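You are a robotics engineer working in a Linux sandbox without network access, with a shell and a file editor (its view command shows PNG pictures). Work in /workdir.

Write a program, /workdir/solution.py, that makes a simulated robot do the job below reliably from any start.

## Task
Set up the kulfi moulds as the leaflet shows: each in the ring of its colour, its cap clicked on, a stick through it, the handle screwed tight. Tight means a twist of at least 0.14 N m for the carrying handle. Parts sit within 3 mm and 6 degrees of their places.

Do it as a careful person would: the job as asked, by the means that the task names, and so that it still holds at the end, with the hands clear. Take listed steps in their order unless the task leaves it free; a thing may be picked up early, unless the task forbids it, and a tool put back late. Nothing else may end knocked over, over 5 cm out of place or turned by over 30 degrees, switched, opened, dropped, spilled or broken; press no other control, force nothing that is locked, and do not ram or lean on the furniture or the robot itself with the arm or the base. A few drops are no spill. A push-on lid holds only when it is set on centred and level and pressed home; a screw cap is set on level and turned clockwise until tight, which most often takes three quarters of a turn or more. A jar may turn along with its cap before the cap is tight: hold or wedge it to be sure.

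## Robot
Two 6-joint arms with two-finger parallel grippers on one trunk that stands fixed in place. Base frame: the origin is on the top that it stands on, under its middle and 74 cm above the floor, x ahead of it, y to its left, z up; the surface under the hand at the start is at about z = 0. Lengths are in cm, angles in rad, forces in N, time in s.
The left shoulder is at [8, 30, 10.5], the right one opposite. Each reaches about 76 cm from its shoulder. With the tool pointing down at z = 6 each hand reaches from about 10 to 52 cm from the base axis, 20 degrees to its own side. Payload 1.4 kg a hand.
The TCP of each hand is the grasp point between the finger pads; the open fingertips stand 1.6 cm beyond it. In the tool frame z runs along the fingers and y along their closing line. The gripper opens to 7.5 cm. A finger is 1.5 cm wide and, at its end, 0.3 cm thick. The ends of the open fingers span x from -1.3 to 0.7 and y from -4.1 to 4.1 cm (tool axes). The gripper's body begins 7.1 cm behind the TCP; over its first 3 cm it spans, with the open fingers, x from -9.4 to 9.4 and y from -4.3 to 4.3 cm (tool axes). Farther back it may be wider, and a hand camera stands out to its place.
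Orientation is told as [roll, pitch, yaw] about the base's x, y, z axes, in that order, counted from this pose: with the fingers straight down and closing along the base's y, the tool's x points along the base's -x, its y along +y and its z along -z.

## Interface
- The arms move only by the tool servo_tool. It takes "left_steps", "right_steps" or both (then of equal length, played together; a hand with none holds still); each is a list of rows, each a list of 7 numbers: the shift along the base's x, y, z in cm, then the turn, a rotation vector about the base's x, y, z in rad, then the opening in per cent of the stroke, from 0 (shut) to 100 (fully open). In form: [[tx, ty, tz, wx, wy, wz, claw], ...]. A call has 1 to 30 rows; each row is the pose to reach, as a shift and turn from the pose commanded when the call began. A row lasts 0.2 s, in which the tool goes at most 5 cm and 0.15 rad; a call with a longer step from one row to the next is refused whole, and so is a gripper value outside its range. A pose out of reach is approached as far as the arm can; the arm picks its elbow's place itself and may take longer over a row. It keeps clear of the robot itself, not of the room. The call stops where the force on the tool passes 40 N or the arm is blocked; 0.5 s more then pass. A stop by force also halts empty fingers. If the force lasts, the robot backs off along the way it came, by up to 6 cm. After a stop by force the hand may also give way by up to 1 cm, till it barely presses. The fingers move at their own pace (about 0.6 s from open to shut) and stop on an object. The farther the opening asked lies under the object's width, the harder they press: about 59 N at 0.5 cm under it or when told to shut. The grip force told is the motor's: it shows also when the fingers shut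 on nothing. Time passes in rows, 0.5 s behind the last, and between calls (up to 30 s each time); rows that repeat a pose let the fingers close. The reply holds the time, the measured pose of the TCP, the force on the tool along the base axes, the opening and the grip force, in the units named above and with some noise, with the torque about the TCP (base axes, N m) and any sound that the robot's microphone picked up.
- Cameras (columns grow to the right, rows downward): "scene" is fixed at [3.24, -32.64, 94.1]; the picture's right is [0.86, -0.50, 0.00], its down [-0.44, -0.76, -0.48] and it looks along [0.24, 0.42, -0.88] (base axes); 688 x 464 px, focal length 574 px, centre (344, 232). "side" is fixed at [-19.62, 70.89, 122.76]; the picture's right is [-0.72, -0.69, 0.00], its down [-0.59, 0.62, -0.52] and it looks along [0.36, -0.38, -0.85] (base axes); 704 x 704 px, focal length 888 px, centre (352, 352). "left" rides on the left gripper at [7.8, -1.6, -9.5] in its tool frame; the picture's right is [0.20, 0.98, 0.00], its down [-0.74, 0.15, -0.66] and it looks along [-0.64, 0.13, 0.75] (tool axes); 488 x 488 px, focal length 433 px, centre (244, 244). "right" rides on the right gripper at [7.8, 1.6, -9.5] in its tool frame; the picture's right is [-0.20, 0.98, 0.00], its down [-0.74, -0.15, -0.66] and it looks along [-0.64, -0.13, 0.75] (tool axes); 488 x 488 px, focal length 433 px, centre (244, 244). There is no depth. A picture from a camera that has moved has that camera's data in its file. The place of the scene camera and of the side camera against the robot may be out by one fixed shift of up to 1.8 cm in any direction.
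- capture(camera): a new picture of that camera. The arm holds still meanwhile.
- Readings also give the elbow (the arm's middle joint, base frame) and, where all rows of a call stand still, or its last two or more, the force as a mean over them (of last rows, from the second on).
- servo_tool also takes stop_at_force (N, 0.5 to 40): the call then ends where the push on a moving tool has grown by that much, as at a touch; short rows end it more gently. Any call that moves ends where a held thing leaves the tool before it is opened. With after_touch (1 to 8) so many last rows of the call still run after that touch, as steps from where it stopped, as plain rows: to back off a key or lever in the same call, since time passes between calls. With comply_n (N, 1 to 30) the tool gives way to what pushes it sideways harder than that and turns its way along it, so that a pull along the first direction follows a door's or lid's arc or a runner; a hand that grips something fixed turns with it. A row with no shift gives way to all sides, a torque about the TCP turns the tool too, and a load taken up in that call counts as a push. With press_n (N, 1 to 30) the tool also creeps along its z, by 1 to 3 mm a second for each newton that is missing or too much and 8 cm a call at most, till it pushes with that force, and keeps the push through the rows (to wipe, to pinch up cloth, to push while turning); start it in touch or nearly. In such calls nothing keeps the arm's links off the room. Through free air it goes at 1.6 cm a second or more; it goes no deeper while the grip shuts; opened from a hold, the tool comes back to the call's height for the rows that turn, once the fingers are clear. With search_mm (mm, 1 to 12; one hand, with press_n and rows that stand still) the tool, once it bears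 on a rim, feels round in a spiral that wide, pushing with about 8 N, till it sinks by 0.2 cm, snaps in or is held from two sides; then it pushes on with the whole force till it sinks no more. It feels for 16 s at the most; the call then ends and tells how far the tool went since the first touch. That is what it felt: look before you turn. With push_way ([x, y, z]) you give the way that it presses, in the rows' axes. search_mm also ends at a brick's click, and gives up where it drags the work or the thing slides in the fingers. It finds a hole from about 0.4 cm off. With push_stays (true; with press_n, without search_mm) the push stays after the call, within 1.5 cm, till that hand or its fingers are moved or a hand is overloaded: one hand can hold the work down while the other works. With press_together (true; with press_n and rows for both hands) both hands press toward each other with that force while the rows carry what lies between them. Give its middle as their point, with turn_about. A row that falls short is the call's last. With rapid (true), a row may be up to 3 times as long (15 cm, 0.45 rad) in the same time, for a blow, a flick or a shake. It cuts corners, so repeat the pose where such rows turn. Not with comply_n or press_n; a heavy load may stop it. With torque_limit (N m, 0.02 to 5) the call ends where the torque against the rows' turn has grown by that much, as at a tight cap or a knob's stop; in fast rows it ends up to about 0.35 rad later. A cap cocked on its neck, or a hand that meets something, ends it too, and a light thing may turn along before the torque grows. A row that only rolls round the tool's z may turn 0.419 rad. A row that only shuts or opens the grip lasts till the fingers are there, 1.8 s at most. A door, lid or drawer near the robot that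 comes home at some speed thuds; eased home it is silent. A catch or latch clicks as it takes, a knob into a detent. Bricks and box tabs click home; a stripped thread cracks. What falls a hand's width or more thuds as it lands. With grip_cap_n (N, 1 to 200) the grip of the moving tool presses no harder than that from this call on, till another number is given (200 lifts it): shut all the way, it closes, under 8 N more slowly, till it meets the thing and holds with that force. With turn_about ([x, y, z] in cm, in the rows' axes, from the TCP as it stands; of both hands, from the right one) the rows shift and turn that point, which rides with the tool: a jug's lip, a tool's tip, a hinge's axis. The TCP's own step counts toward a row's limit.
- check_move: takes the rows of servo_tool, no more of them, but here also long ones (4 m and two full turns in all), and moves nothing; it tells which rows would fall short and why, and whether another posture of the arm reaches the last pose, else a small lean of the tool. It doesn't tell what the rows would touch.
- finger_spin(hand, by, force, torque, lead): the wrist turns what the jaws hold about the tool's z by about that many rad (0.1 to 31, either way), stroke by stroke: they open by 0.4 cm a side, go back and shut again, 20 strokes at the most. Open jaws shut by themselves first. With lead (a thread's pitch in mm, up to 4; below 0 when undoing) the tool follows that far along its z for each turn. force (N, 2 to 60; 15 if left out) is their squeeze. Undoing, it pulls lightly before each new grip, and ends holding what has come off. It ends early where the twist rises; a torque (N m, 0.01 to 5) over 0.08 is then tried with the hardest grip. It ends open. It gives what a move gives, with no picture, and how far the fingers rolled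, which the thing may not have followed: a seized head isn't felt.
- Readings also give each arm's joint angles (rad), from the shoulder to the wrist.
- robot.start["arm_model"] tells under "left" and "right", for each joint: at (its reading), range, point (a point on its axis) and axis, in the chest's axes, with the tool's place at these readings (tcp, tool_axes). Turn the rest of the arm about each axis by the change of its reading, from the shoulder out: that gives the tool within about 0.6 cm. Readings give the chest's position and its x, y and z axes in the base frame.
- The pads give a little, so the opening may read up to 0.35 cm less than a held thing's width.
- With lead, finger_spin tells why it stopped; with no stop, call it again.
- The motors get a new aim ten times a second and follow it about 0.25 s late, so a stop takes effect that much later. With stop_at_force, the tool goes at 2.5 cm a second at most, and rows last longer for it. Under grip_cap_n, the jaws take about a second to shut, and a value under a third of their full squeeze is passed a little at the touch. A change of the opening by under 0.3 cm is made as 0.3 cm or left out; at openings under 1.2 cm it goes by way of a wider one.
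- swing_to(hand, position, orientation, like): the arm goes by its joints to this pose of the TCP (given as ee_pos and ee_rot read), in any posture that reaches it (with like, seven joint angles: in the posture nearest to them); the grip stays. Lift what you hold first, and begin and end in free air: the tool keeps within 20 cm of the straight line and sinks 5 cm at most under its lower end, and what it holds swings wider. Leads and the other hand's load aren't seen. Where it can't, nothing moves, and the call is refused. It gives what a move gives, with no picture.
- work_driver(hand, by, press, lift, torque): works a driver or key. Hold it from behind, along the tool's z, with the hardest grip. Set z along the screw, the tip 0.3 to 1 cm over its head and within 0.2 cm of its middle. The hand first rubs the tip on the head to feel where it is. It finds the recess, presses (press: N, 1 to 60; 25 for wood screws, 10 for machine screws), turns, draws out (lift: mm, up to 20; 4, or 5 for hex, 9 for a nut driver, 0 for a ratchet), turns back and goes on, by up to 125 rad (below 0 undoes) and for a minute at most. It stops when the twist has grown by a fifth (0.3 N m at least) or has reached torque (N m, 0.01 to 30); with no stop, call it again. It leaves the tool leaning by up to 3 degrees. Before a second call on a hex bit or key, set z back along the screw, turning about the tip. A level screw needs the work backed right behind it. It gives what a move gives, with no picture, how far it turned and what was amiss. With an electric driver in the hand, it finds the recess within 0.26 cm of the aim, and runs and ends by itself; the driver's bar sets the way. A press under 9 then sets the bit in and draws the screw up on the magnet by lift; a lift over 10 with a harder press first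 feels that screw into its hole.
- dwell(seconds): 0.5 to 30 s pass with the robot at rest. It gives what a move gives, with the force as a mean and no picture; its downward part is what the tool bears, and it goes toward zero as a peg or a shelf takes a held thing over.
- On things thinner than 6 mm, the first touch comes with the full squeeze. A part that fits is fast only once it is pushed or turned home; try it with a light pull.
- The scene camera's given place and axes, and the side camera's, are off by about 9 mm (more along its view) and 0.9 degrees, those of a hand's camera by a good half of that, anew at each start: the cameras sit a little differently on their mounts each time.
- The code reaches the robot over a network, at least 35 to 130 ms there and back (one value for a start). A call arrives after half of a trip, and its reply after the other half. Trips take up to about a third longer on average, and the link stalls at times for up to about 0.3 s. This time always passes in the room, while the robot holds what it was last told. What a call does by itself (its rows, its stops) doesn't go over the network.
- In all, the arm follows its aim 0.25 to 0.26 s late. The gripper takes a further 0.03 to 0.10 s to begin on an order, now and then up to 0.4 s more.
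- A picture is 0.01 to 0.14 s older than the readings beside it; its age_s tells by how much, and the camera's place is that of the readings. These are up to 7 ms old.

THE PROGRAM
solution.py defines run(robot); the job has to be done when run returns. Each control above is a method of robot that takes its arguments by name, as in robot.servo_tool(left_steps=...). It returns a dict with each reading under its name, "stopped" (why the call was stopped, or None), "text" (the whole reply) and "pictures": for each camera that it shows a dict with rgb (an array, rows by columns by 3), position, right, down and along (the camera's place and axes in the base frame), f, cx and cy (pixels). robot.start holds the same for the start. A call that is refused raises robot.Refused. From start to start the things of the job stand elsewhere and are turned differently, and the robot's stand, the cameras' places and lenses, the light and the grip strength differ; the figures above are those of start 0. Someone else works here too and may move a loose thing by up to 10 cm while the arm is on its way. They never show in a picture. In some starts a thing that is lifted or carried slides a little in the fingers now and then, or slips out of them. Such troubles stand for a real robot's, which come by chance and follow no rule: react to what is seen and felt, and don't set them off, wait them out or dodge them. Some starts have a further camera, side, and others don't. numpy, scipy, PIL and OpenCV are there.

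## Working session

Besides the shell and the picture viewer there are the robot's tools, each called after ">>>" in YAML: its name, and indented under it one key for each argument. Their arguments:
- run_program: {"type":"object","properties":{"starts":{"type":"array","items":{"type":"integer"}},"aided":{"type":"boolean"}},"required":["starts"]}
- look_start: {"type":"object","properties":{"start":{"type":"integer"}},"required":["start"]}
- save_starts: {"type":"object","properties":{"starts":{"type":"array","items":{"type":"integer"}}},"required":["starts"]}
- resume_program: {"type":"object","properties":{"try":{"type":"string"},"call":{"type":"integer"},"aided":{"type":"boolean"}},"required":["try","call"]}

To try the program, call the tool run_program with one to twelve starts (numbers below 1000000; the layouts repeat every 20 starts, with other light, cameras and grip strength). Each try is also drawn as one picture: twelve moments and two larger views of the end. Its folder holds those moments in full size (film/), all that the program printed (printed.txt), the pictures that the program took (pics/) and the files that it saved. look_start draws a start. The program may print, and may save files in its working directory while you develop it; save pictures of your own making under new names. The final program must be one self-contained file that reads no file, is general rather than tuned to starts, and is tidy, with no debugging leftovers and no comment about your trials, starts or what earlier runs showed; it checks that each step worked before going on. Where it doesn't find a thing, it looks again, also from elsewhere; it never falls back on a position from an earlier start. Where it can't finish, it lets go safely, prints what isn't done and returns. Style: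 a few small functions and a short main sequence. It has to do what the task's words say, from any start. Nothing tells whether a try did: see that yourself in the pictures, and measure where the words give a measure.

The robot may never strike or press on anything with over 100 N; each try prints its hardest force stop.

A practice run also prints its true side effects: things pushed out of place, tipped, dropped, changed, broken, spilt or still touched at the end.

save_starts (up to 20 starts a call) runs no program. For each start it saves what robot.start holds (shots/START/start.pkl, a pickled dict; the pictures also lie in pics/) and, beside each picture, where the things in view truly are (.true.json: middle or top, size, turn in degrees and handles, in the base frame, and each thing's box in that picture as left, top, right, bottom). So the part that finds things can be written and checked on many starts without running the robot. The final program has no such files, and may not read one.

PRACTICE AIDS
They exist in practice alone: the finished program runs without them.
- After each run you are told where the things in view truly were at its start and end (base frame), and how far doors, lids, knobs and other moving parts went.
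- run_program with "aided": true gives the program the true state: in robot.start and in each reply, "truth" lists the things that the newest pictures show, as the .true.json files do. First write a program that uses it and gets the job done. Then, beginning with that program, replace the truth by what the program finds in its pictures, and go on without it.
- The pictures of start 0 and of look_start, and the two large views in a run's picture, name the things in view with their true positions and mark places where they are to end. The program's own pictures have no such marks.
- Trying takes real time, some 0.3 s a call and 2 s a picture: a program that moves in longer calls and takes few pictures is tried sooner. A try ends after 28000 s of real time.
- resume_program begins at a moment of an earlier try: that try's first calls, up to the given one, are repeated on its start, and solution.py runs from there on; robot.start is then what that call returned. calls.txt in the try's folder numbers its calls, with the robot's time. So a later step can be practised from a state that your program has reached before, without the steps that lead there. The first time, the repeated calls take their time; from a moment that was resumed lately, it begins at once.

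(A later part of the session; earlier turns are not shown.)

>>> run_program:
  starts: [21,22,24,26,28,31,33,35,36,37,38,39]
  aided: true

```text
start 21: the simulator could not run this start; take another

start 22: the program ran to its end; ended at 152 s after 57 calls; force stops 0; side effects: none; picture: runs/015_start22/film.png
truly, at the start (base frame, cm): kulfi stand middle [33.0, 11.0, 3.3], turned -90.0 degrees; yellow kulfi mould middle [28.8, 30.5, 5.3], turned 90.0 degrees; bamboo stick middle [42.1, -8.7, 7.7], turned 92.0 degrees; green kulfi mould middle [32.7, 50.9, 1.7], turned 0.0 degrees; bamboo stick middle [42.3, -13.7, 7.7], turned 92.0 degrees; pink kulfi mould middle [44.3, 44.3, 5.3], turned 40.0 degrees; bamboo stick middle [42.4, -18.7, 7.7], turned 92.0 degrees; blue kulfi mould middle [21.3, 27.0, 5.3], turned -16.0 degrees; bamboo stick middle [46.1, -8.6, 7.7], turned 92.0 degrees; orange kulfi mould middle [37.5, 37.4, 5.3], turned 4.0 degrees; bamboo stick middle [46.3, -13.6, 7.7], turned 92.0 degrees; white kulfi mould middle [20.6, 34.9, 5.3], turned 158.0 degrees; bamboo stick middle [46.4, -18.6, 7.7], turned 92.0 degrees; yellow mould cap middle [11.6, -15.9, 1.0], turned 173.0 degrees; green mould cap middle [39.3, -25.5, 1.7], turned 97.0 degrees; pink mould cap middle [23.3, -17.0, 1.9], turned 161.0 degrees
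truly, at the end (base frame, cm): kulfi stand middle [33.0, 11.0, 3.3], turned -90.0 degrees; yellow kulfi mould middle [28.8, 30.5, 5.3], turned 90.0 degrees; bamboo stick middle [42.1, -8.7, 7.7], turned 92.0 degrees; green kulfi mould middle [32.7, 50.9, 1.7], turned 0.0 degrees; bamboo stick middle [42.3, -13.7, 7.7], turned 92.0 degrees; pink kulfi mould middle [44.3, 44.3, 5.3], turned 40.0 degrees; bamboo stick middle [42.4, -18.7, 7.7], turned 92.0 degrees; blue kulfi mould middle [21.3, 27.0, 5.3], turned -16.0 degrees; bamboo stick middle [46.1, -8.6, 7.7], turned 92.0 degrees; orange kulfi mould middle [37.5, 37.4, 5.3], turned 4.0 degrees; bamboo stick middle [46.3, -13.6, 7.7], turned 92.0 degrees; white kulfi mould middle [20.6, 34.9, 5.3], turned 158.0 degrees; bamboo stick middle [46.4, -18.6, 7.7], turned 92.0 degrees; yellow mould cap middle [11.6, -15.9, 1.0], turned 173.0 degrees; green mould cap middle [39.3, -25.5, 1.7], turned 97.0 degrees; pink mould cap middle [23.3, -17.0, 1.9], turned 161.0 degrees
23 pics 151.4 ['handle']

start 24: the program ran to its end; ended at 277 s after 91 calls; force stops 0; side effects: none; picture: runs/015_start24/film.png
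truly, at the start (base frame, cm): kulfi stand middle [38.5, 20.0, 3.3], turned -88.0 degrees; yellow kulfi mould middle [29.9, 37.3, 5.3], turned 39.0 degrees; bamboo stick middle [40.7, 1.5, 7.7], turned 90.0 degrees; green kulfi mould middle [36.2, 62.2, 1.8], turned -21.0 degrees; bamboo stick middle [40.7, -3.5, 7.7], turned 90.0 degrees; pink kulfi mould middle [34.6, 48.2, 5.3], turned -50.0 degrees; bamboo stick middle [40.7, -8.5, 7.7], turned 90.0 degrees; blue kulfi mould middle [20.9, 37.3, 5.3], turned 158.0 degrees; bamboo stick middle [44.7, 1.5, 7.7], turned 90.0 degrees; orange kulfi mould middle [43.5, 51.5, 5.3], turned 72.0 degrees; bamboo stick middle [44.7, -3.5, 7.7], turned 90.0 degrees; white kulfi mould middle [20.1, 52.7, 5.3], turned -123.0 degrees; bamboo stick middle [44.7, -8.5, 7.7], turned 90.0 degrees; yellow mould cap middle [21.4, -13.0, 1.9], turned 78.0 degrees; green mould cap middle [30.7, -11.1, 1.9], turned 90.0 degrees; pink mould cap middle [20.3, -4.0, 1.9], turned 173.0 degrees
truly, at the end (base frame, cm): kulfi stand middle [38.5, 20.0, 3.3], turned -88.0 degrees; yellow kulfi mould middle [29.9, 37.3, 5.3], turned 39.0 degrees; bamboo stick middle [40.7, 1.5, 7.7], turned 90.0 degrees; green kulfi mould middle [36.2, 62.2, 1.8], turned -21.0 degrees; bamboo stick middle [40.7, -3.5, 7.7], turned 90.0 degrees; pink kulfi mould middle [34.6, 48.2, 5.3], turned -50.0 degrees; bamboo stick middle [40.7, -8.5, 7.7], turned 90.0 degrees; blue kulfi mould middle [20.9, 37.3, 5.3], turned 158.0 degrees; bamboo stick middle [44.7, 1.5, 7.7], turned 90.0 degrees; orange kulfi mould middle [43.5, 51.5, 5.3], turned 72.0 degrees; bamboo stick middle [44.7, -3.5, 7.7], turned 90.0 degrees; white kulfi mould middle [20.1, 52.7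, 5.3], turned -123.0 degrees; bamboo stick middle [44.7, -8.5, 7.7], turned 90.0 degrees; yellow mould cap middle [21.4, -13.0, 1.9], turned 78.0 degrees; green mould cap middle [30.7, -11.1, 1.9], turned 90.0 degrees; pink mould cap middle [20.3, -4.0, 1.9], turned 173.0 degrees
36 pics 276.4 ['handle']

start 26: the program ran to its end; ended at 179 s after 61 calls; force stops 0; side effects: none; picture: runs/015_start26/film.png
truly, at the start (base frame, cm): kulfi stand middle [33.0, 11.0, 3.3], turned -90.0 degrees; yellow kulfi mould middle [39.8, 51.0, 1.7], turned 178.0 degrees; bamboo stick middle [40.7, -8.5, 7.7], turned 90.0 degrees; green kulfi mould middle [22.2, 37.6, 5.3], turned 174.0 degrees; bamboo stick middle [40.7, -13.5, 7.7], turned 90.0 degrees; pink kulfi mould middle [33.8, 33.4, 5.3], turned -127.0 degrees; bamboo stick middle [40.7, -18.5, 7.7], turned 90.0 degrees; blue kulfi mould middle [26.5, 28.4, 5.3], turned 157.0 degrees; bamboo stick middle [44.7, -8.5, 7.7], turned 90.0 degrees; orange kulfi mould middle [51.1, 38.6, 1.8], turned 114.0 degrees; bamboo stick middle [44.7, -13.5, 7.7], turned 90.0 degrees; white kulfi mould middle [25.9, 52.2, 1.8], turned 21.0 degrees; bamboo stick middle [44.7, -18.5, 7.7], turned 90.0 degrees; yellow mould cap middle [16.8, -24.0, 1.5], turned 137.0 degrees; green mould cap middle [47.3, -24.7, 1.4], turned -132.0 degrees; pink mould cap middle [9.6, -13.6, 1.0], turned -163.0 degrees
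truly, at the end (base frame, cm): kulfi stand middle [33.0, 11.0, 3.3], turned -90.0 degrees; yellow kulfi mould middle [39.8, 51.0, 1.7], turned 178.0 degrees; bamboo stick middle [40.7, -8.5, 7.7], turned 90.0 degrees; green kulfi mould middle [22.2, 37.6, 5.3], turned 174.0 degrees; bamboo stick middle [40.7, -13.5, 7.7], turned 90.0 degrees; pink kulfi mould middle [33.8, 33.4, 5.3], turned -127.0 degrees; bamboo stick middle [40.7, -18.5, 7.7], turned 90.0 degrees; blue kulfi mould middle [26.5, 28.4, 5.3], turned 157.0 degrees; bamboo stick middle [44.7, -8.5, 7.7], turned 90.0 degrees; orange kulfi mould middle [51.1, 38.6, 1.8], turned 114.0 degrees; bamboo stick middle [44.7, -13.5, 7.7], turned 90.0 degrees; white kulfi mould middle [25.9, 52.2, 1.8], turned 21.0 degrees; bamboo stick middle [44.7, -18.5, 7.7], turned 90.0 degrees; yellow mould cap middle [16.8, -24.0, 1.5], turned 137.0 degrees; pink mould cap middle [9.6, -13.6, 1.0], turned -163.0 degrees; blue mould cap middle [45.6, -3.2, 1.6], turned 12.0 degrees
23 pics 178.9 ['handle']

start 28: the program ran to its end; ended at 114 s after 38 calls; force stops 0; side effects: none; picture: runs/015_start28/film.png
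truly, at the start (base frame, cm): kulfi stand middle [33.0, 21.0, 3.3], turned -90.0 degrees; yellow kulfi mould middle [25.5, 37.2, 5.3], turned -31.0 degrees; bamboo stick middle [40.7, 1.5, 7.7], turned 90.0 degrees; green kulfi mould middle [20.0, 56.4, 5.3], turned 5.0 degrees; bamboo stick middle [40.7, -3.5, 7.7], turned 90.0 degrees; pink kulfi mould middle [36.9, 37.2, 5.3], turned 118.0 degrees; bamboo stick middle [40.7, -8.5, 7.7], turned 90.0 degrees; blue kulfi mould middle [42.5, 50.2, 5.3], turned -7.0 degrees; bamboo stick middle [44.7, 1.5, 7.7], turned 90.0 degrees; orange kulfi mould middle [16.3, 33.1, 4.4], turned 165.0 degrees; bamboo stick middle [44.7, -3.5, 7.7], turned 90.0 degrees; white kulfi mould middle [29.4, 53.8, 5.3], turned -81.0 degrees; bamboo stick middle [44.7, -8.5, 7.7], turned 90.0 degrees; yellow mould cap middle [3.9, -9.8, 1.0], turned 38.0 degrees; green mould cap middle [33.1, -13.5, 1.9], turned 130.0 degrees; pink mould cap middle [17.4, -2.7, 1.8], turned 100.0 degrees
truly, at the end (base frame, cm): kulfi stand middle [33.0, 21.0, 3.3], turned -90.0 degrees; yellow kulfi mould middle [25.5, 37.2, 5.3], turned -31.0 degrees; bamboo stick middle [40.7, 1.5, 7.7], turned 90.0 degrees; green kulfi mould middle [20.0, 56.4, 5.3], turned 5.0 degrees; bamboo stick middle [40.7, -3.5, 7.7], turned 90.0 degrees; pink kulfi mould middle [36.9, 37.2, 5.3], turned 118.0 degrees; bamboo stick middle [40.7, -8.5, 7.7], turned 90.0 degrees; blue kulfi mould middle [42.5, 50.2, 5.3], turned -7.0 degrees; bamboo stick middle [44.7, 1.5, 7.7], turned 90.0 degrees; orange kulfi mould middle [16.3, 33.1, 4.4], turned 165.0 degrees; bamboo stick middle [44.7, -3.5, 7.7], turned 90.0 degrees; white kulfi mould middle [29.4, 53.8, 5.3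], turned -81.0 degrees; bamboo stick middle [44.7, -8.5, 7.7], turned 90.0 degrees; yellow mould cap middle [3.9, -9.8, 1.0], turned 38.0 degrees; green mould cap middle [33.1, -13.5, 1.9], turned 130.0 degrees; pink mould cap middle [17.4, -2.7, 1.8], turned 100.0 degrees
Traceback (most recent call last):
  File "solution.py", line 1352, in run
    try: work(robot)
         ~~~~^^^^^^^
  File "solution.py", line 1367, in work
    job=Watcher(robot);job.get_ready();checkpoint(job)
                       ~~~~~~~~~~~~~^^
  File "solution.py", line 1259, in get_ready
    views = self.calibrate(first, False) + self.calibrate(second, True)
                                           ~~~~~~~~~~~~~~^^^^^^^^^^^^^^
  File "solution.py", line 1241, in calibrate
    sightings = self.sight_stand(hand)
  File "solution.py", line 1232, in sight_stand
    view = self.look_from(hand, q)
  File "solution.py", line 1182, in look_from
    self.travel(hand, q)
    ~~~~~~~~~~~^^^^^^^^^
  File "solution.py", line 1173, in travel
    raise Failed(f"the {arm.side} arm was stopped on its way")
<run_path>.Failed: the right arm was stopped on its way

start 31: the program ran to its end; ended at 114 s after 38 calls; force stops 0; side effects: none; picture: runs/015_start31/film.png
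truly, at the start (base frame, cm): kulfi stand middle [28.0, 21.0, 3.3], turned -90.0 degrees; yellow kulfi mould middle [24.6, 35.8, 5.3], turned 134.0 degrees; bamboo stick middle [35.7, 1.5, 7.7], turned 90.0 degrees; green kulfi mould middle [16.7, 55.6, 5.3], turned -135.0 degrees; bamboo stick middle [35.7, -3.5, 7.7], turned 90.0 degrees; pink kulfi mould middle [35.1, 37.9, 5.3], turned -15.0 degrees; bamboo stick middle [35.7, -8.5, 7.7], turned 90.0 degrees; blue kulfi mould middle [15.0, 37.0, 5.3], turned -166.0 degrees; bamboo stick middle [39.7, 1.5, 7.7], turned 90.0 degrees; orange kulfi mould middle [29.9, 45.2, 5.3], turned -42.0 degrees; bamboo stick middle [39.7, -3.5, 7.7], turned 90.0 degrees; white kulfi mould middle [24.8, 55.4, 5.3], turned 2.0 degrees; bamboo stick middle [39.7, -8.5, 7.7], turned 90.0 degrees; yellow mould cap middle [7.1, -9.8, 1.0], turned -83.0 degrees; green mould cap middle [27.7, -15.3, 1.6], turned -25.0 degrees; pink mould cap middle [14.1, 5.7, 1.8], turned -165.0 degrees
truly, at the end (base frame, cm): kulfi stand middle [28.0, 21.0, 3.3], turned -90.0 degrees; yellow kulfi mould middle [24.6, 35.8, 5.3], turned 134.0 degrees; bamboo stick middle [35.7, 1.5, 7.7], turned 90.0 degrees; green kulfi mould middle [16.7, 55.6, 5.3], turned -135.0 degrees; bamboo stick middle [35.7, -3.5, 7.7], turned 90.0 degrees; pink kulfi mould middle [35.1, 37.9, 5.3], turned -15.0 degrees; bamboo stick middle [35.7, -8.5, 7.7], turned 90.0 degrees; blue kulfi mould middle [15.0, 37.0, 5.3], turned -166.0 degrees; bamboo stick middle [39.7, 1.5, 7.7], turned 90.0 degrees; orange kulfi mould middle [29.9, 45.2, 5.3], turned -42.0 degrees; bamboo stick middle [39.7, -3.5, 7.7], turned 90.0 degrees; white kulfi mould middle [24.8,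 55.4, 5.3], turned 2.0 degrees; bamboo stick middle [39.7, -8.5, 7.7], turned 90.0 degrees; yellow mould cap middle [7.1, -9.8, 1.0], turned -83.0 degrees; green mould cap middle [27.7, -15.3, 1.6], turned -25.0 degrees; pink mould cap middle [14.1, 5.7, 1.8], turned -165.0 degrees
Traceback (most recent call last):
  File "solution.py", line 1352, in run
    try: work(robot)
         ~~~~^^^^^^^
  File "solution.py", line 1367, in work
    job=Watcher(robot);job.get_ready();checkpoint(job)
                       ~~~~~~~~~~~~~^^
  File "solution.py", line 1259, in get_ready
    views = self.calibrate(first, False) + self.calibrate(second, True)
                                           ~~~~~~~~~~~~~~^^^^^^^^^^^^^^
  File "solution.py", line 1241, in calibrate
    sightings = self.sight_stand(hand)
  File "solution.py", line 1232, in sight_stand
    view = self.look_from(hand, q)
  File "solution.py", line 1182, in look_from
    self.travel(hand, q)
    ~~~~~~~~~~~^^^^^^^^^
  File "solution.py", line 1173, in travel
    raise Failed(f"the {arm.side} arm was stopped on its way")
<run_path>.Failed: the right arm was stopped on its way

start 33: the program ran to its end; ended at 150 s after 56 calls; force stops 0; side effects: none; picture: runs/015_start33/film.png
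truly, at the start (base frame, cm): kulfi stand middle [28.0, 21.0, 3.3], turned -90.0 degrees; yellow kulfi mould middle [39.4, 52.3, 5.3], turned -92.0 degrees; bamboo stick middle [35.7, 1.5, 7.7], turned 90.0 degrees; green kulfi mould middle [26.0, 57.8, 4.4], turned 24.0 degrees; bamboo stick middle [35.7, -3.5, 7.7], turned 90.0 degrees; pink kulfi mould middle [31.1, 48.9, 5.3], turned 146.0 degrees; bamboo stick middle [35.7, -8.5, 7.7], turned 90.0 degrees; blue kulfi mould middle [37.4, 38.4, 5.3], turned -65.0 degrees; bamboo stick middle [39.7, 1.5, 7.7], turned 90.0 degrees; orange kulfi mould middle [23.0, 37.2, 5.3], turned -18.0 degrees; bamboo stick middle [39.7, -3.5, 7.7], turned 90.0 degrees; white kulfi mould middle [18.2, 51.1, 5.3], turned -4.0 degrees; bamboo stick middle [39.7, -8.5, 7.7], turned 90.0 degrees; yellow mould cap middle [13.0, -14.6, 1.5], turned -117.0 degrees; green mould cap middle [30.7, -14.2, 1.9], turned 112.0 degrees; pink mould cap middle [9.8, -1.3, 1.0], turned -94.0 degrees
truly, at the end (base frame, cm): kulfi stand middle [28.0, 21.0, 3.3], turned -90.0 degrees; yellow kulfi mould middle [39.4, 52.3, 5.3], turned -92.0 degrees; bamboo stick middle [35.7, 1.5, 7.7], turned 90.0 degrees; green kulfi mould middle [26.0, 57.8, 4.4], turned 24.0 degrees; bamboo stick middle [35.7, -3.5, 7.7], turned 90.0 degrees; pink kulfi mould middle [31.1, 48.9, 5.3], turned 146.0 degrees; bamboo stick middle [35.7, -8.5, 7.7], turned 90.0 degrees; blue kulfi mould middle [37.4, 38.4, 5.3], turned -65.0 degrees; bamboo stick middle [39.7, 1.5, 7.7], turned 90.0 degrees; orange kulfi mould middle [23.0, 37.2, 5.3], turned -18.0 degrees; bamboo stick middle [39.7, -3.5, 7.7], turned 90.0 degrees; white kulfi mould middle [18.2, 51.1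, 5.3], turned -4.0 degrees; bamboo stick middle [39.7, -8.5, 7.7], turned 90.0 degrees; green mould cap middle [30.7, -14.2, 1.9], turned 112.0 degrees; blue mould cap middle [27.0, -5.9, 1.9], turned 52.0 degrees; orange mould cap middle [13.9, 6.3, 1.7], turned -171.0 degrees
22 pics 149.8 ['yellow cap', 'handle']

start 35: the program ran to its end; ended at 232 s after 82 calls; force stops 0; side effects: none; picture: runs/015_start35/film.png
truly, at the start (base frame, cm): kulfi stand middle [28.0, 16.0, 3.3], turned -90.0 degrees; yellow kulfi mould middle [30.4, 41.5, 5.3], turned -178.0 degrees; bamboo stick middle [35.7, -3.5, 7.7], turned 90.0 degrees; green kulfi mould middle [15.2, 43.0, 5.3], turned 37.0 degrees; bamboo stick middle [35.7, -8.5, 7.7], turned 90.0 degrees; pink kulfi mould middle [38.0, 38.0, 5.3], turned 155.0 degrees; bamboo stick middle [35.7, -13.5, 7.7], turned 90.0 degrees; blue kulfi mould middle [27.2, 30.8, 5.3], turned -24.0 degrees; bamboo stick middle [39.7, -3.5, 7.7], turned 90.0 degrees; orange kulfi mould middle [37.5, 51.3, 5.3], turned -22.0 degrees; bamboo stick middle [39.7, -8.5, 7.7], turned 90.0 degrees; white kulfi mould middle [18.0, 53.9, 4.4], turned 16.0 degrees; bamboo stick middle [39.7, -13.5, 7.7], turned 90.0 degrees; yellow mould cap middle [12.4, -16.7, 1.8], turned 57.0 degrees; green mould cap middle [35.5, -18.6, 1.9], turned -5.0 degrees; pink mould cap middle [13.5, -8.1, 1.9], turned 17.0 degrees
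truly, at the end (base frame, cm): kulfi stand middle [28.0, 16.0, 3.3], turned -90.0 degrees; yellow kulfi mould middle [30.4, 41.5, 5.3], turned -178.0 degrees; bamboo stick middle [35.7, -3.5, 7.7], turned 90.0 degrees; green kulfi mould middle [15.2, 43.0, 5.3], turned 37.0 degrees; bamboo stick middle [35.7, -8.5, 7.7], turned 90.0 degrees; pink kulfi mould middle [38.0, 38.0, 5.3], turned 155.0 degrees; bamboo stick middle [35.7, -13.5, 7.7], turned 90.0 degrees; blue kulfi mould middle [27.2, 30.8, 5.3], turned -24.0 degrees; bamboo stick middle [39.7, -3.5, 7.7], turned 90.0 degrees; orange kulfi mould middle [37.5, 51.3, 5.3], turned -22.0 degrees; bamboo stick middle [39.7, -8.5, 7.7], turned 90.0 degrees; white kulfi mould middle [18.0, 53.9, 4.4], turned 16.0 degrees; bamboo stick middle [39.7, -13.5, 7.7], turned 90.0 degrees; yellow mould cap middle [12.4, -16.7, 1.8], turned 57.0 degrees; green mould cap middle [35.5, -18.6, 1.9], turned -5.0 degrees; pink mould cap middle [13.5, -8.1, 1.9], turned 17.0 degrees
34 pics 232.1 ['handle']

start 36: the program ran to its end; ended at 279 s after 90 calls; force stops 0; side effects: none; picture: runs/015_start36/film.png
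truly, at the start (base frame, cm): kulfi stand middle [31.7, 11.4, 3.3], turned 10.0 degrees; yellow kulfi mould middle [32.6, 30.5, 5.3], turned 81.0 degrees; bamboo stick middle [40.7, -8.5, 7.7], turned 90.0 degrees; green kulfi mould middle [26.0, 36.9, 5.3], turned -88.0 degrees; bamboo stick middle [40.7, -13.5, 7.7], turned 90.0 degrees; pink kulfi mould middle [43.7, 45.7, 5.3], turned -178.0 degrees; bamboo stick middle [40.7, -18.5, 7.7], turned 90.0 degrees; blue kulfi mould middle [18.1, 28.7, 5.3], turned -38.0 degrees; bamboo stick middle [44.7, -8.5, 7.7], turned 90.0 degrees; orange kulfi mould middle [40.6, 39.3, 5.3], turned 22.0 degrees; bamboo stick middle [44.7, -13.5, 7.7], turned 90.0 degrees; white kulfi mould middle [35.2, 52.7, 1.8], turned 160.0 degrees; bamboo stick middle [44.7, -18.5, 7.7], turned 90.0 degrees; yellow mould cap middle [22.8, -25.1, 1.7], turned -113.0 degrees; green mould cap middle [35.8, -25.1, 1.7], turned 169.0 degrees; pink mould cap middle [7.3, -15.0, 1.0], turned -168.0 degrees
truly, at the end (base frame, cm): kulfi stand middle [31.7, 11.4, 3.3], turned 10.0 degrees; yellow kulfi mould middle [32.6, 30.5, 5.3], turned 81.0 degrees; bamboo stick middle [40.7, -8.5, 7.7], turned 90.0 degrees; green kulfi mould middle [26.0, 36.9, 5.3], turned -88.0 degrees; bamboo stick middle [40.7, -13.5, 7.7], turned 90.0 degrees; pink kulfi mould middle [43.7, 45.7, 5.3], turned -178.0 degrees; bamboo stick middle [40.7, -18.5, 7.7], turned 90.0 degrees; blue kulfi mould middle [18.1, 28.7, 5.3], turned -38.0 degrees; bamboo stick middle [44.7, -8.5, 7.7], turned 90.0 degrees; orange kulfi mould middle [40.6, 39.3, 5.3], turned 22.0 degrees; bamboo stick middle [44.7, -13.5, 7.7], turned 90.0 degrees; white kulfi mould middle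 [35.2, 52.7, 1.8], turned 160.0 degrees; bamboo stick middle [44.7, -18.5, 7.7], turned 90.0 degrees; yellow mould cap middle [22.8, -25.1, 1.7], turned -113.0 degrees; green mould cap middle [35.8, -25.1, 1.7], turned 169.0 degrees; pink mould cap middle [7.3, -15.0, 1.0], turned -168.0 degrees
36 pics 278.3 ['pink cap', 'handle']

start 37: the simulator could not run this start; take another

start 38: the program ran to its end; ended at 104 s after 37 calls; force stops 0; side effects: none; picture: runs/015_start38/film.png
truly, at the start (base frame, cm): kulfi stand middle [27.5, 26.2, 3.3], turned -88.0 degrees; yellow kulfi mould middle [24.6, 43.8, 5.3], turned 23.0 degrees; bamboo stick middle [35.7, 6.5, 7.7], turned 90.0 degrees; green kulfi mould middle [13.7, 60.6, 5.3], turned -73.0 degrees; bamboo stick middle [35.7, 1.5, 7.7], turned 90.0 degrees; pink kulfi mould middle [35.0, 65.8, 1.8], turned 172.0 degrees; bamboo stick middle [35.7, -3.5, 7.7], turned 90.0 degrees; blue kulfi mould middle [14.5, 46.6, 5.3], turned 78.0 degrees; bamboo stick middle [39.7, 6.5, 7.7], turned 90.0 degrees; orange kulfi mould middle [31.8, 43.7, 5.3], turned -80.0 degrees; bamboo stick middle [39.7, 1.5, 7.7], turned 90.0 degrees; white kulfi mould middle [20.3, 57.9, 5.3], turned 180.0 degrees; bamboo stick middle [39.7, -3.5, 7.7], turned 90.0 degrees; yellow mould cap middle [8.8, -8.3, 1.0], turned -108.0 degrees; green mould cap middle [21.1, 8.6, 1.9], turned 94.0 degrees; pink mould cap middle [13.4, 1.4, 1.9], turned -33.0 degrees
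truly, at the end (base frame, cm): kulfi stand middle [27.5, 26.2, 3.3], turned -88.0 degrees; yellow kulfi mould middle [24.6, 43.8, 5.3], turned 23.0 degrees; bamboo stick middle [35.7, 6.5, 7.7], turned 90.0 degrees; green kulfi mould middle [13.7, 60.6, 5.3], turned -73.0 degrees; bamboo stick middle [35.7, 1.5, 7.7], turned 90.0 degrees; pink kulfi mould middle [35.0, 65.8, 1.8], turned 172.0 degrees; bamboo stick middle [35.7, -3.5, 7.7], turned 90.0 degrees; blue kulfi mould middle [14.5, 46.6, 5.3], turned 78.0 degrees; bamboo stick middle [39.7, 6.5, 7.7], turned 90.0 degrees; orange kulfi mould middle [31.8, 43.7, 5.3], turned -80.0 degrees; bamboo stick middle [39.7, 1.5, 7.7], turned 90.0 degrees; white kulfi mould middle [20.3, 57.9, 5.3], turned 180.0 degrees; bamboo stick middle [39.7, -3.5, 7.7], turned 90.0 degrees; yellow mould cap middle [8.8, -8.3, 1.0], turned -108.0 degrees; green mould cap middle [21.1, 8.6, 1.9], turned 94.0 degrees; pink mould cap middle [13.4, 1.4, 1.9], turned -33.0 degrees
Traceback (most recent call last):
  File "solution.py", line 1352, in run
    try: work(robot)
         ~~~~^^^^^^^
  File "solution.py", line 1367, in work
    job=Watcher(robot);job.get_ready();checkpoint(job)
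                       ~~~~~~~~~~~~~^^
  File "solution.py", line 1259, in get_ready
    views = self.calibrate(first, False) + self.calibrate(second, True)
                                           ~~~~~~~~~~~~~~^^^^^^^^^^^^^^
  File "solution.py", line 1241, in calibrate
    sightings = self.sight_stand(hand)
  File "solution.py", line 1232, in sight_stand
    view = self.look_from(hand, q)
  File "solution.py", line 1182, in look_from
    self.travel(hand, q)
    ~~~~~~~~~~~^^^^^^^^^
  File "solution.py", line 1173, in travel
    raise Failed(f"the {arm.side} arm was stopped on its way")
<run_path>.Failed: the right arm was stopped on its way

start 39: the simulator could not run this start; take another
```

```bash
cd /workdir && ls && wc -l src/* dev/* && cat mk.sh && cat src/10_geometry.py src/20_arm.py
```

```text
dev
mk.sh
pics
runs
shots
solution.py
src
start0
v
   152 src/10_geometry.py
   127 src/20_arm.py
   113 src/30_room.py
   241 src/40_vision.py
    79 src/45_eyes.py
   114 src/50_things.py
   194 src/60_scene.py
    98 src/70_plan.py
   181 src/80_look.py
    80 dev/base0.py
    41 dev/base1.py
     4 dev/c10.py
    41 dev/c2.py
    34 dev/c3.py
    30 dev/c4.py
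     8 dev/c5.py
    10 dev/c6.py
     8 dev/c7.py
    29 dev/c8.py
    31 dev/c9.py
    31 dev/c9b.py
   320 dev/cal.pkl
    51 dev/cal1.py
    34 dev/col1.py
     7 dev/col2.py
     9 dev/col3.py
    24 dev/cover.py
    19 dev/d1.py
    26 dev/d2.py
    36 dev/dyn.py
    32 dev/e1.py
    27 dev/e2.py
    21 dev/e3.py
    29 dev/e4.py
    19 dev/e5.py
    14 dev/e6.py
    11 dev/e7.py
    39 dev/e8.py
    14 dev/f3.py
    17 dev/f4.py
     8 dev/f5.py
    31 dev/f6.py
    21 dev/fake.py
    20 dev/fing.py
    58 dev/fing2.py
     8 dev/g1.py
     8 dev/g2.py
    15 dev/g3.py
    21 dev/g4.py
    12 dev/h1.py
    13 dev/h2.py
    24 dev/h3.py
    33 dev/k1.py
    26 dev/kin0.py
    11 dev/lag.py
    74 dev/lib.py
     7 dev/lm.py
    14 dev/mont.py
    30 dev/p1.py
    14 dev/r1.py
    16 dev/s1.py
    14 dev/stiff.py
    24 dev/t1.py
    19 dev/t2.py
    20 dev/t3.py
    36 dev/vis0.py
    63 dev/vis1.py
    15 dev/w1.py
    35 dev/xp.py
    55 dev/xq.py
  3140 total
#!/bin/bash
cd /workdir; cat src/[1-8]*.py dev/xq.py "$@" > solution.py
"""Sets up the kulfi moulds: moulds into their rings, caps on, sticks in, handle screwed tight.

Lengths are in cm and angles in rad. A pose is a 4 x 4 matrix in the base frame.
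"""
import copy

import cv2
import numpy as np
from scipy.optimize import linear_sum_assignment
from scipy.spatial.transform import Rotation

UP = np.array([0.0, 0.0, 1.0])
DEG = np.pi / 180


# ---------------------------------------------------------------- geometry

def unit(v):
    return v / np.maximum(np.linalg.norm(v, axis=-1, keepdims=True), 1e-12)


def grid(*axes):
    return np.stack(np.meshgrid(*axes, indexing="ij"), -1).reshape(-1, len(axes))


def shift(p):
    p = np.asarray(p, float)
    pose = np.tile(np.eye(4), p.shape[:-1] + (1, 1))
    pose[..., :3, 3] = p
    return pose


def turn(axis, angle):
    """Rotation about the x (0), y (1) or z (2) axis."""
    angle = np.asarray(angle, float)
    i, j = (axis + 1) % 3, (axis + 2) % 3
    pose = np.tile(np.eye(4), angle.shape + (1, 1))
    pose[..., i, i] = pose[..., j, j] = np.cos(angle)
    pose[..., j, i], pose[..., i, j] = np.sin(angle), -np.sin(angle)
    return pose


def twist(x):
    """The pose that a shift and a rotation vector make."""
    pose = np.eye(4)
    pose[:3, :3], pose[:3, 3] = cv2.Rodrigues(np.array(x[3:6], float))[0], x[:3]
    return pose


def rotvec(pose):
    return Rotation.from_matrix(pose[..., :3, :3].reshape(-1, 3, 3)).as_rotvec().reshape(pose.shape[:-2] + (3,))


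def pos(pose):
    return pose[..., :3, 3]


def apply(pose, points):
    return points @ np.swapaxes(pose[..., :3, :3], -1, -2) + pos(pose)[..., None, :]


def inv(pose):
    return np.linalg.inv(pose)


def nudged(pose, x):
    """The pose, shifted along and turned about the base's axes at its own origin."""
    return shift(pos(pose)) @ twist(x) @ shift(-pos(pose)) @ pose


def difference(a, b):
    """The shift and turn from pose b to pose a."""
    return np.concatenate([pos(a) - pos(b), rotvec(a @ inv(b))], -1)


def standing(p, axis=UP):
    """The pose at p whose z points along axis."""
    normal = np.cross(UP, axis)
    return twist([*p, *(unit(normal + [1e-9, 0, 0]) * np.arctan2(np.linalg.norm(normal), axis[2]))])


def level(pose):
    """The pose on the table top that has the same place and heading."""
    return shift(pos(pose) * [1, 1, 0]) @ turn(2, np.arctan2(pose[1, 0], pose[0, 0]))


def hand_pose(heading, tilt):
    """Tool axes with the camera behind the fingers, which point down and by tilt along the heading."""
    return turn(2, heading) @ turn(1, np.pi - np.asarray(tilt))


def between(a, b, shares):
    """Poses on the straight line from a to b."""
    w = rotvec(b @ inv(a))
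    poses = np.array([twist([0, 0, 0, *(w * s)]) @ a for s in shares])
    poses[:, :3, 3] = pos(a) + np.outer(shares, pos(b) - pos(a))
    return poses


# ---------------------------------------------------------------- kinematics

BASES = {"left": shift([6, 30, 10.5]), "right": shift([6, -30, 10.5])}
LOWER = np.array([-2.58, -1.53, 0.035, -1.535, -1.535, -2.059])
UPPER = np.array([2.58, 2.059, 3.054, 1.535, 1.535, 2.059])
UPPER_ARM, FOREARM, WRIST, HAND = 26.4, np.array([24.5, 0, 6.0]), 7.4, np.array([4.4, 0, 16.63])


def links(base, q):
    """Frames of the shoulder, elbow, wrist pitch joint, wrist centre and tool."""
    shoulder = base @ turn(2, q[..., 0]) @ shift([2, 0, 0]) @ turn(1, q[..., 1])
    elbow = shoulder @ shift(UPPER_ARM * UP) @ turn(1, q[..., 2] - np.pi / 2)
    pitch = elbow @ shift(FOREARM) @ turn(1, q[..., 3])
    wrist = pitch @ shift([WRIST, 0, 0])
    tool = wrist @ turn(2, q[..., 4]) @ turn(1, np.pi / 2) @ turn(2, q[..., 5]) @ shift(HAND)
    return shoulder, elbow, pitch, wrist, tool


def forward(base, q):
    return links(base, q)[-1]


def inverse(base, pose):
    """Joint angles for tool poses; they lie outside the limits where a pose is out of reach."""
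    pose = inv(base) @ pose
    x, z, w = pose[..., :3, 0], pose[..., :3, 2], pos(pose @ shift(-HAND))
    azimuth = np.arctan2(w[..., 1], w[..., 0])
    out = turn(2, azimuth)[..., :3, 0]
    pitch = np.arctan2(-z[..., 2], (z * out).sum(-1))
    yaw = np.arcsin(np.clip((z * np.cross(UP, out)).sum(-1), -1, 1))
    r = np.hypot(w[..., 0], w[..., 1]) - 2 - WRIST * np.cos(pitch)
    h = w[..., 2] + WRIST * np.sin(pitch)
    d = np.hypot(r, h)
    lean = np.arctan2(r, h) - np.arccos(np.clip((UPPER_ARM**2 + d**2 - FOREARM @ FOREARM) / (2 * UPPER_ARM * d), -1, 1))
    fore = np.arctan2(UPPER_ARM * np.cos(lean) - h, r - UPPER_ARM * np.sin(lean)) + np.arctan2(FOREARM[2], FOREARM[0])
    elbow = np.where(d < UPPER_ARM + np.linalg.norm(FOREARM) - 0.5, fore - lean + np.pi / 2, -1.0)
    back = -np.sin(pitch)[..., None] * out - np.cos(pitch)[..., None] * UP
    roll = np.arctan2((np.cross(back, x) * z).sum(-1), (back * x).sum(-1))
    return np.stack([azimuth, lean, elbow, pitch - fore, yaw, roll], -1)


def droop(q):
    """How far gravity takes the joints beyond their readings, through the play of their gears."""
    fore = q[..., 1] + q[..., 2] - np.pi / 2
    pitch = fore + q[..., 3]
    wrist = np.cos(pitch) * (1.02 + 0.67 * np.cos(q[..., 4]))
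    shoulder = 7.36 * np.sin(q[..., 1]) + 4.73 * np.cos(fore - 0.28) + wrist
    side = -0.67 * np.sin(pitch) * np.sin(q[..., 4])
    return np.stack([0 * side, 0.4 * np.tanh(shoulder / 0.4), 0 * side, 0.25 * np.tanh(wrist / 0.15), 0.27 * np.tanh(side / 0.06), 0 * side], -1) * DEG


def joint_room(q):
    return np.minimum(q - LOWER, UPPER - q).min(-1)


# ---------------------------------------------------------------- arms

FRICTION = np.array([3, 10, 12, 12, 9, 8]) * 1e-3      # how far each joint stops short of its command
STIFFNESS = np.array([80, 80, 80, 10, 10, 10]) * 100   # N cm / rad
WRIST_LEAD = np.array([0, 0, 0, 0.55, 0.55, 0.55])     # rows by which the slower joints are led
FULL_OPENING = 7.5


def eased(n):
    shares = np.arange(1, n + 1) / n
    return shares - np.sin(2 * np.pi * shares) / 9


class Failed(Exception):
    """A step did not work."""


class Arm:
    """One arm. Joint angles are as the motors read them; poses are true ones, by the calibrated base and joint offsets."""

    def __init__(self, robot, side):
        self.robot, self.side = robot, side
        self.nominal = self.base = BASES[side]
        self.offset = np.zeros(6)
        self.opening = FULL_OPENING
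        self.note(robot.start)
        self.aim = self.q

    def note(self, reply):
        side = self.side
        pose = shift(reply[side + "_ee_pos"])
        pose[:3, :3] = Rotation.from_euler("xyz", reply[side + "_ee_rot"]).as_matrix()
        self.q = inverse(self.nominal, pose @ turn(1, np.pi))
        self.width = reply[side + "_grip_width"]
        self.force = np.array(reply[side + "_force"])
        self.reply = reply

    def links(self, q):
        return links(self.base, q + self.offset + droop(q))

    def forward(self, q):
        return self.links(q)[-1]

    def inverse(self, pose):
        q = inverse(self.base, pose) - self.offset
        return q - droop(q - droop(q))

    @property
    def pose(self):
        return self.forward(self.q)

    def jacobian(self, point):
        """Shift of a point that rides with the tool, and turn of the tool, for each joint."""
        return difference(self.forward(self.q + 1e-5 * np.eye(6)) @ shift(point), self.pose @ shift(point)).T / 1e-5

    def send(self, commands, **options):
        """Plays commanded joint angles as rows, in as many calls as it takes. False if it was stopped."""
        poses = [forward(self.nominal, self.aim)]
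        for pose in forward(self.nominal, np.array(commands)):
            n = int(max(np.linalg.norm(pos(pose) - pos(poses[-1])) / 4.9, np.linalg.norm(rotvec(pose @ inv(poses[-1]))) / 0.147)) + 1
            poses.extend(between(poses[-1], pose, np.arange(1, n + 1) / n))
        for first in range(0, len(poses) - 1, 30):
            part = np.array(poses[first + 1:first + 31])
            rows = np.c_[difference(part, poses[first]), np.full(len(part), 100 * self.opening / FULL_OPENING)].tolist()
            self.note(self.robot.servo_tool(**{self.side + "_steps": rows}, **options))
            if self.reply["stopped"] or "reach" in self.reply["text"]:
                self.aim = self.q
                return False
        self.aim = commands[-1]
        return True

    def follow(self, path, rest=1, **options):
        """Moves through joint angles, one set a row, making up for friction and for the slow wrist."""
        path = np.vstack([self.q, np.clip(path, LOWER, UPPER), np.clip(path[-1], LOWER, UPPER)])
        held, slack, commands = self.q, np.clip(self.aim - self.q, -2.5 * FRICTION, 2.5 * FRICTION), []
        for before, now, after in zip(path, path[1:], path[2:]):
            way, moves = np.sign(now - held), abs(now - held) > 1e-3
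            slack = np.where(moves, way * np.maximum(way * slack, FRICTION), slack)
            held = np.where(moves, now, held)
            commands.append(held + slack + WRIST_LEAD * (after - before) / 2 * (len(path) > 3))
        commands += [held + slack] * rest
        return self.send(np.clip(commands, LOWER - 0.02, UPPER + 0.02), **options)

    def swing(self, stops):
        """Moves through free air from one set of joint angles to the next."""
        path = []
        for a, b in zip([self.q] + stops, stops):
            poses = self.forward(a + np.outer(np.linspace(0, 1, 9), b - a))
            steps = difference(poses[1:], poses[:-1])
            rows = np.maximum(np.linalg.norm(steps[:, :3], axis=1) / 2.9, np.linalg.norm(steps[:, 3:], axis=1) / 0.085).sum()
            path.extend(a + np.outer(eased(int(max(rows, abs(b - a).max() / 0.12)) + 1), b - a))
        arrived = self.follow(np.array(path))
        self.aim = self.q + np.clip(self.aim - self.q, -2.5 * FRICTION, 2.5 * FRICTION)
        return arrived

    def line(self, goal, step=3.0, rest=1, **options):
        """Moves the tool straight to goal, easing in and out."""
        way = difference(goal, self.pose)
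        n = int(max(np.linalg.norm(way[:3]) / step, np.linalg.norm(way[3:]) / 0.09)) + 1
        path = self.inverse(between(self.pose, goal, eased(n)))
        if joint_room(path).min() < -0.03:
            raise Failed("a straight move leaves the arm's reach")
        return self.follow(path, rest, **options)

    def settle(self, goal, point=(0, 0, 0), within=0.08, height=0.25):
        """Brings a point that rides with the tool to where goal has it; the wrist makes the last millimetres."""
        for _ in range(5):
            miss = difference(goal @ shift(point), self.pose @ shift(point))
            if np.hypot(*miss[:2]) > 0.6 or abs(miss[2]) > height or np.linalg.norm(miss[3:]) > 2.5 * DEG:
                self.line(goal, 0.6, rest=0)
            elif np.hypot(*miss[:2]) > within:
                weights = np.array([1, 1, 0.1, 2, 2, 2])
                change = np.linalg.lstsq(weights[:, None] * self.jacobian(point)[:, 3:], weights * miss, rcond=None)[0]
                self.follow(np.array([self.q + np.r_[0, 0, 0, change]]))
            else:
                return

    def press(self, force, point=(0, 0, 0), rows=4):
        """Bears down through a point that rides with the tool, by leading the soft joints."""
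        bend = self.jacobian(point)[2] * -force / STIFFNESS
        return self.send(self.aim + np.outer(np.arange(1, rows + 1) / rows, bend))

    def grip(self, opening, force=None):
        self.opening = opening
        self.send([self.aim], **({"grip_cap_n": force} if force else {}))
```

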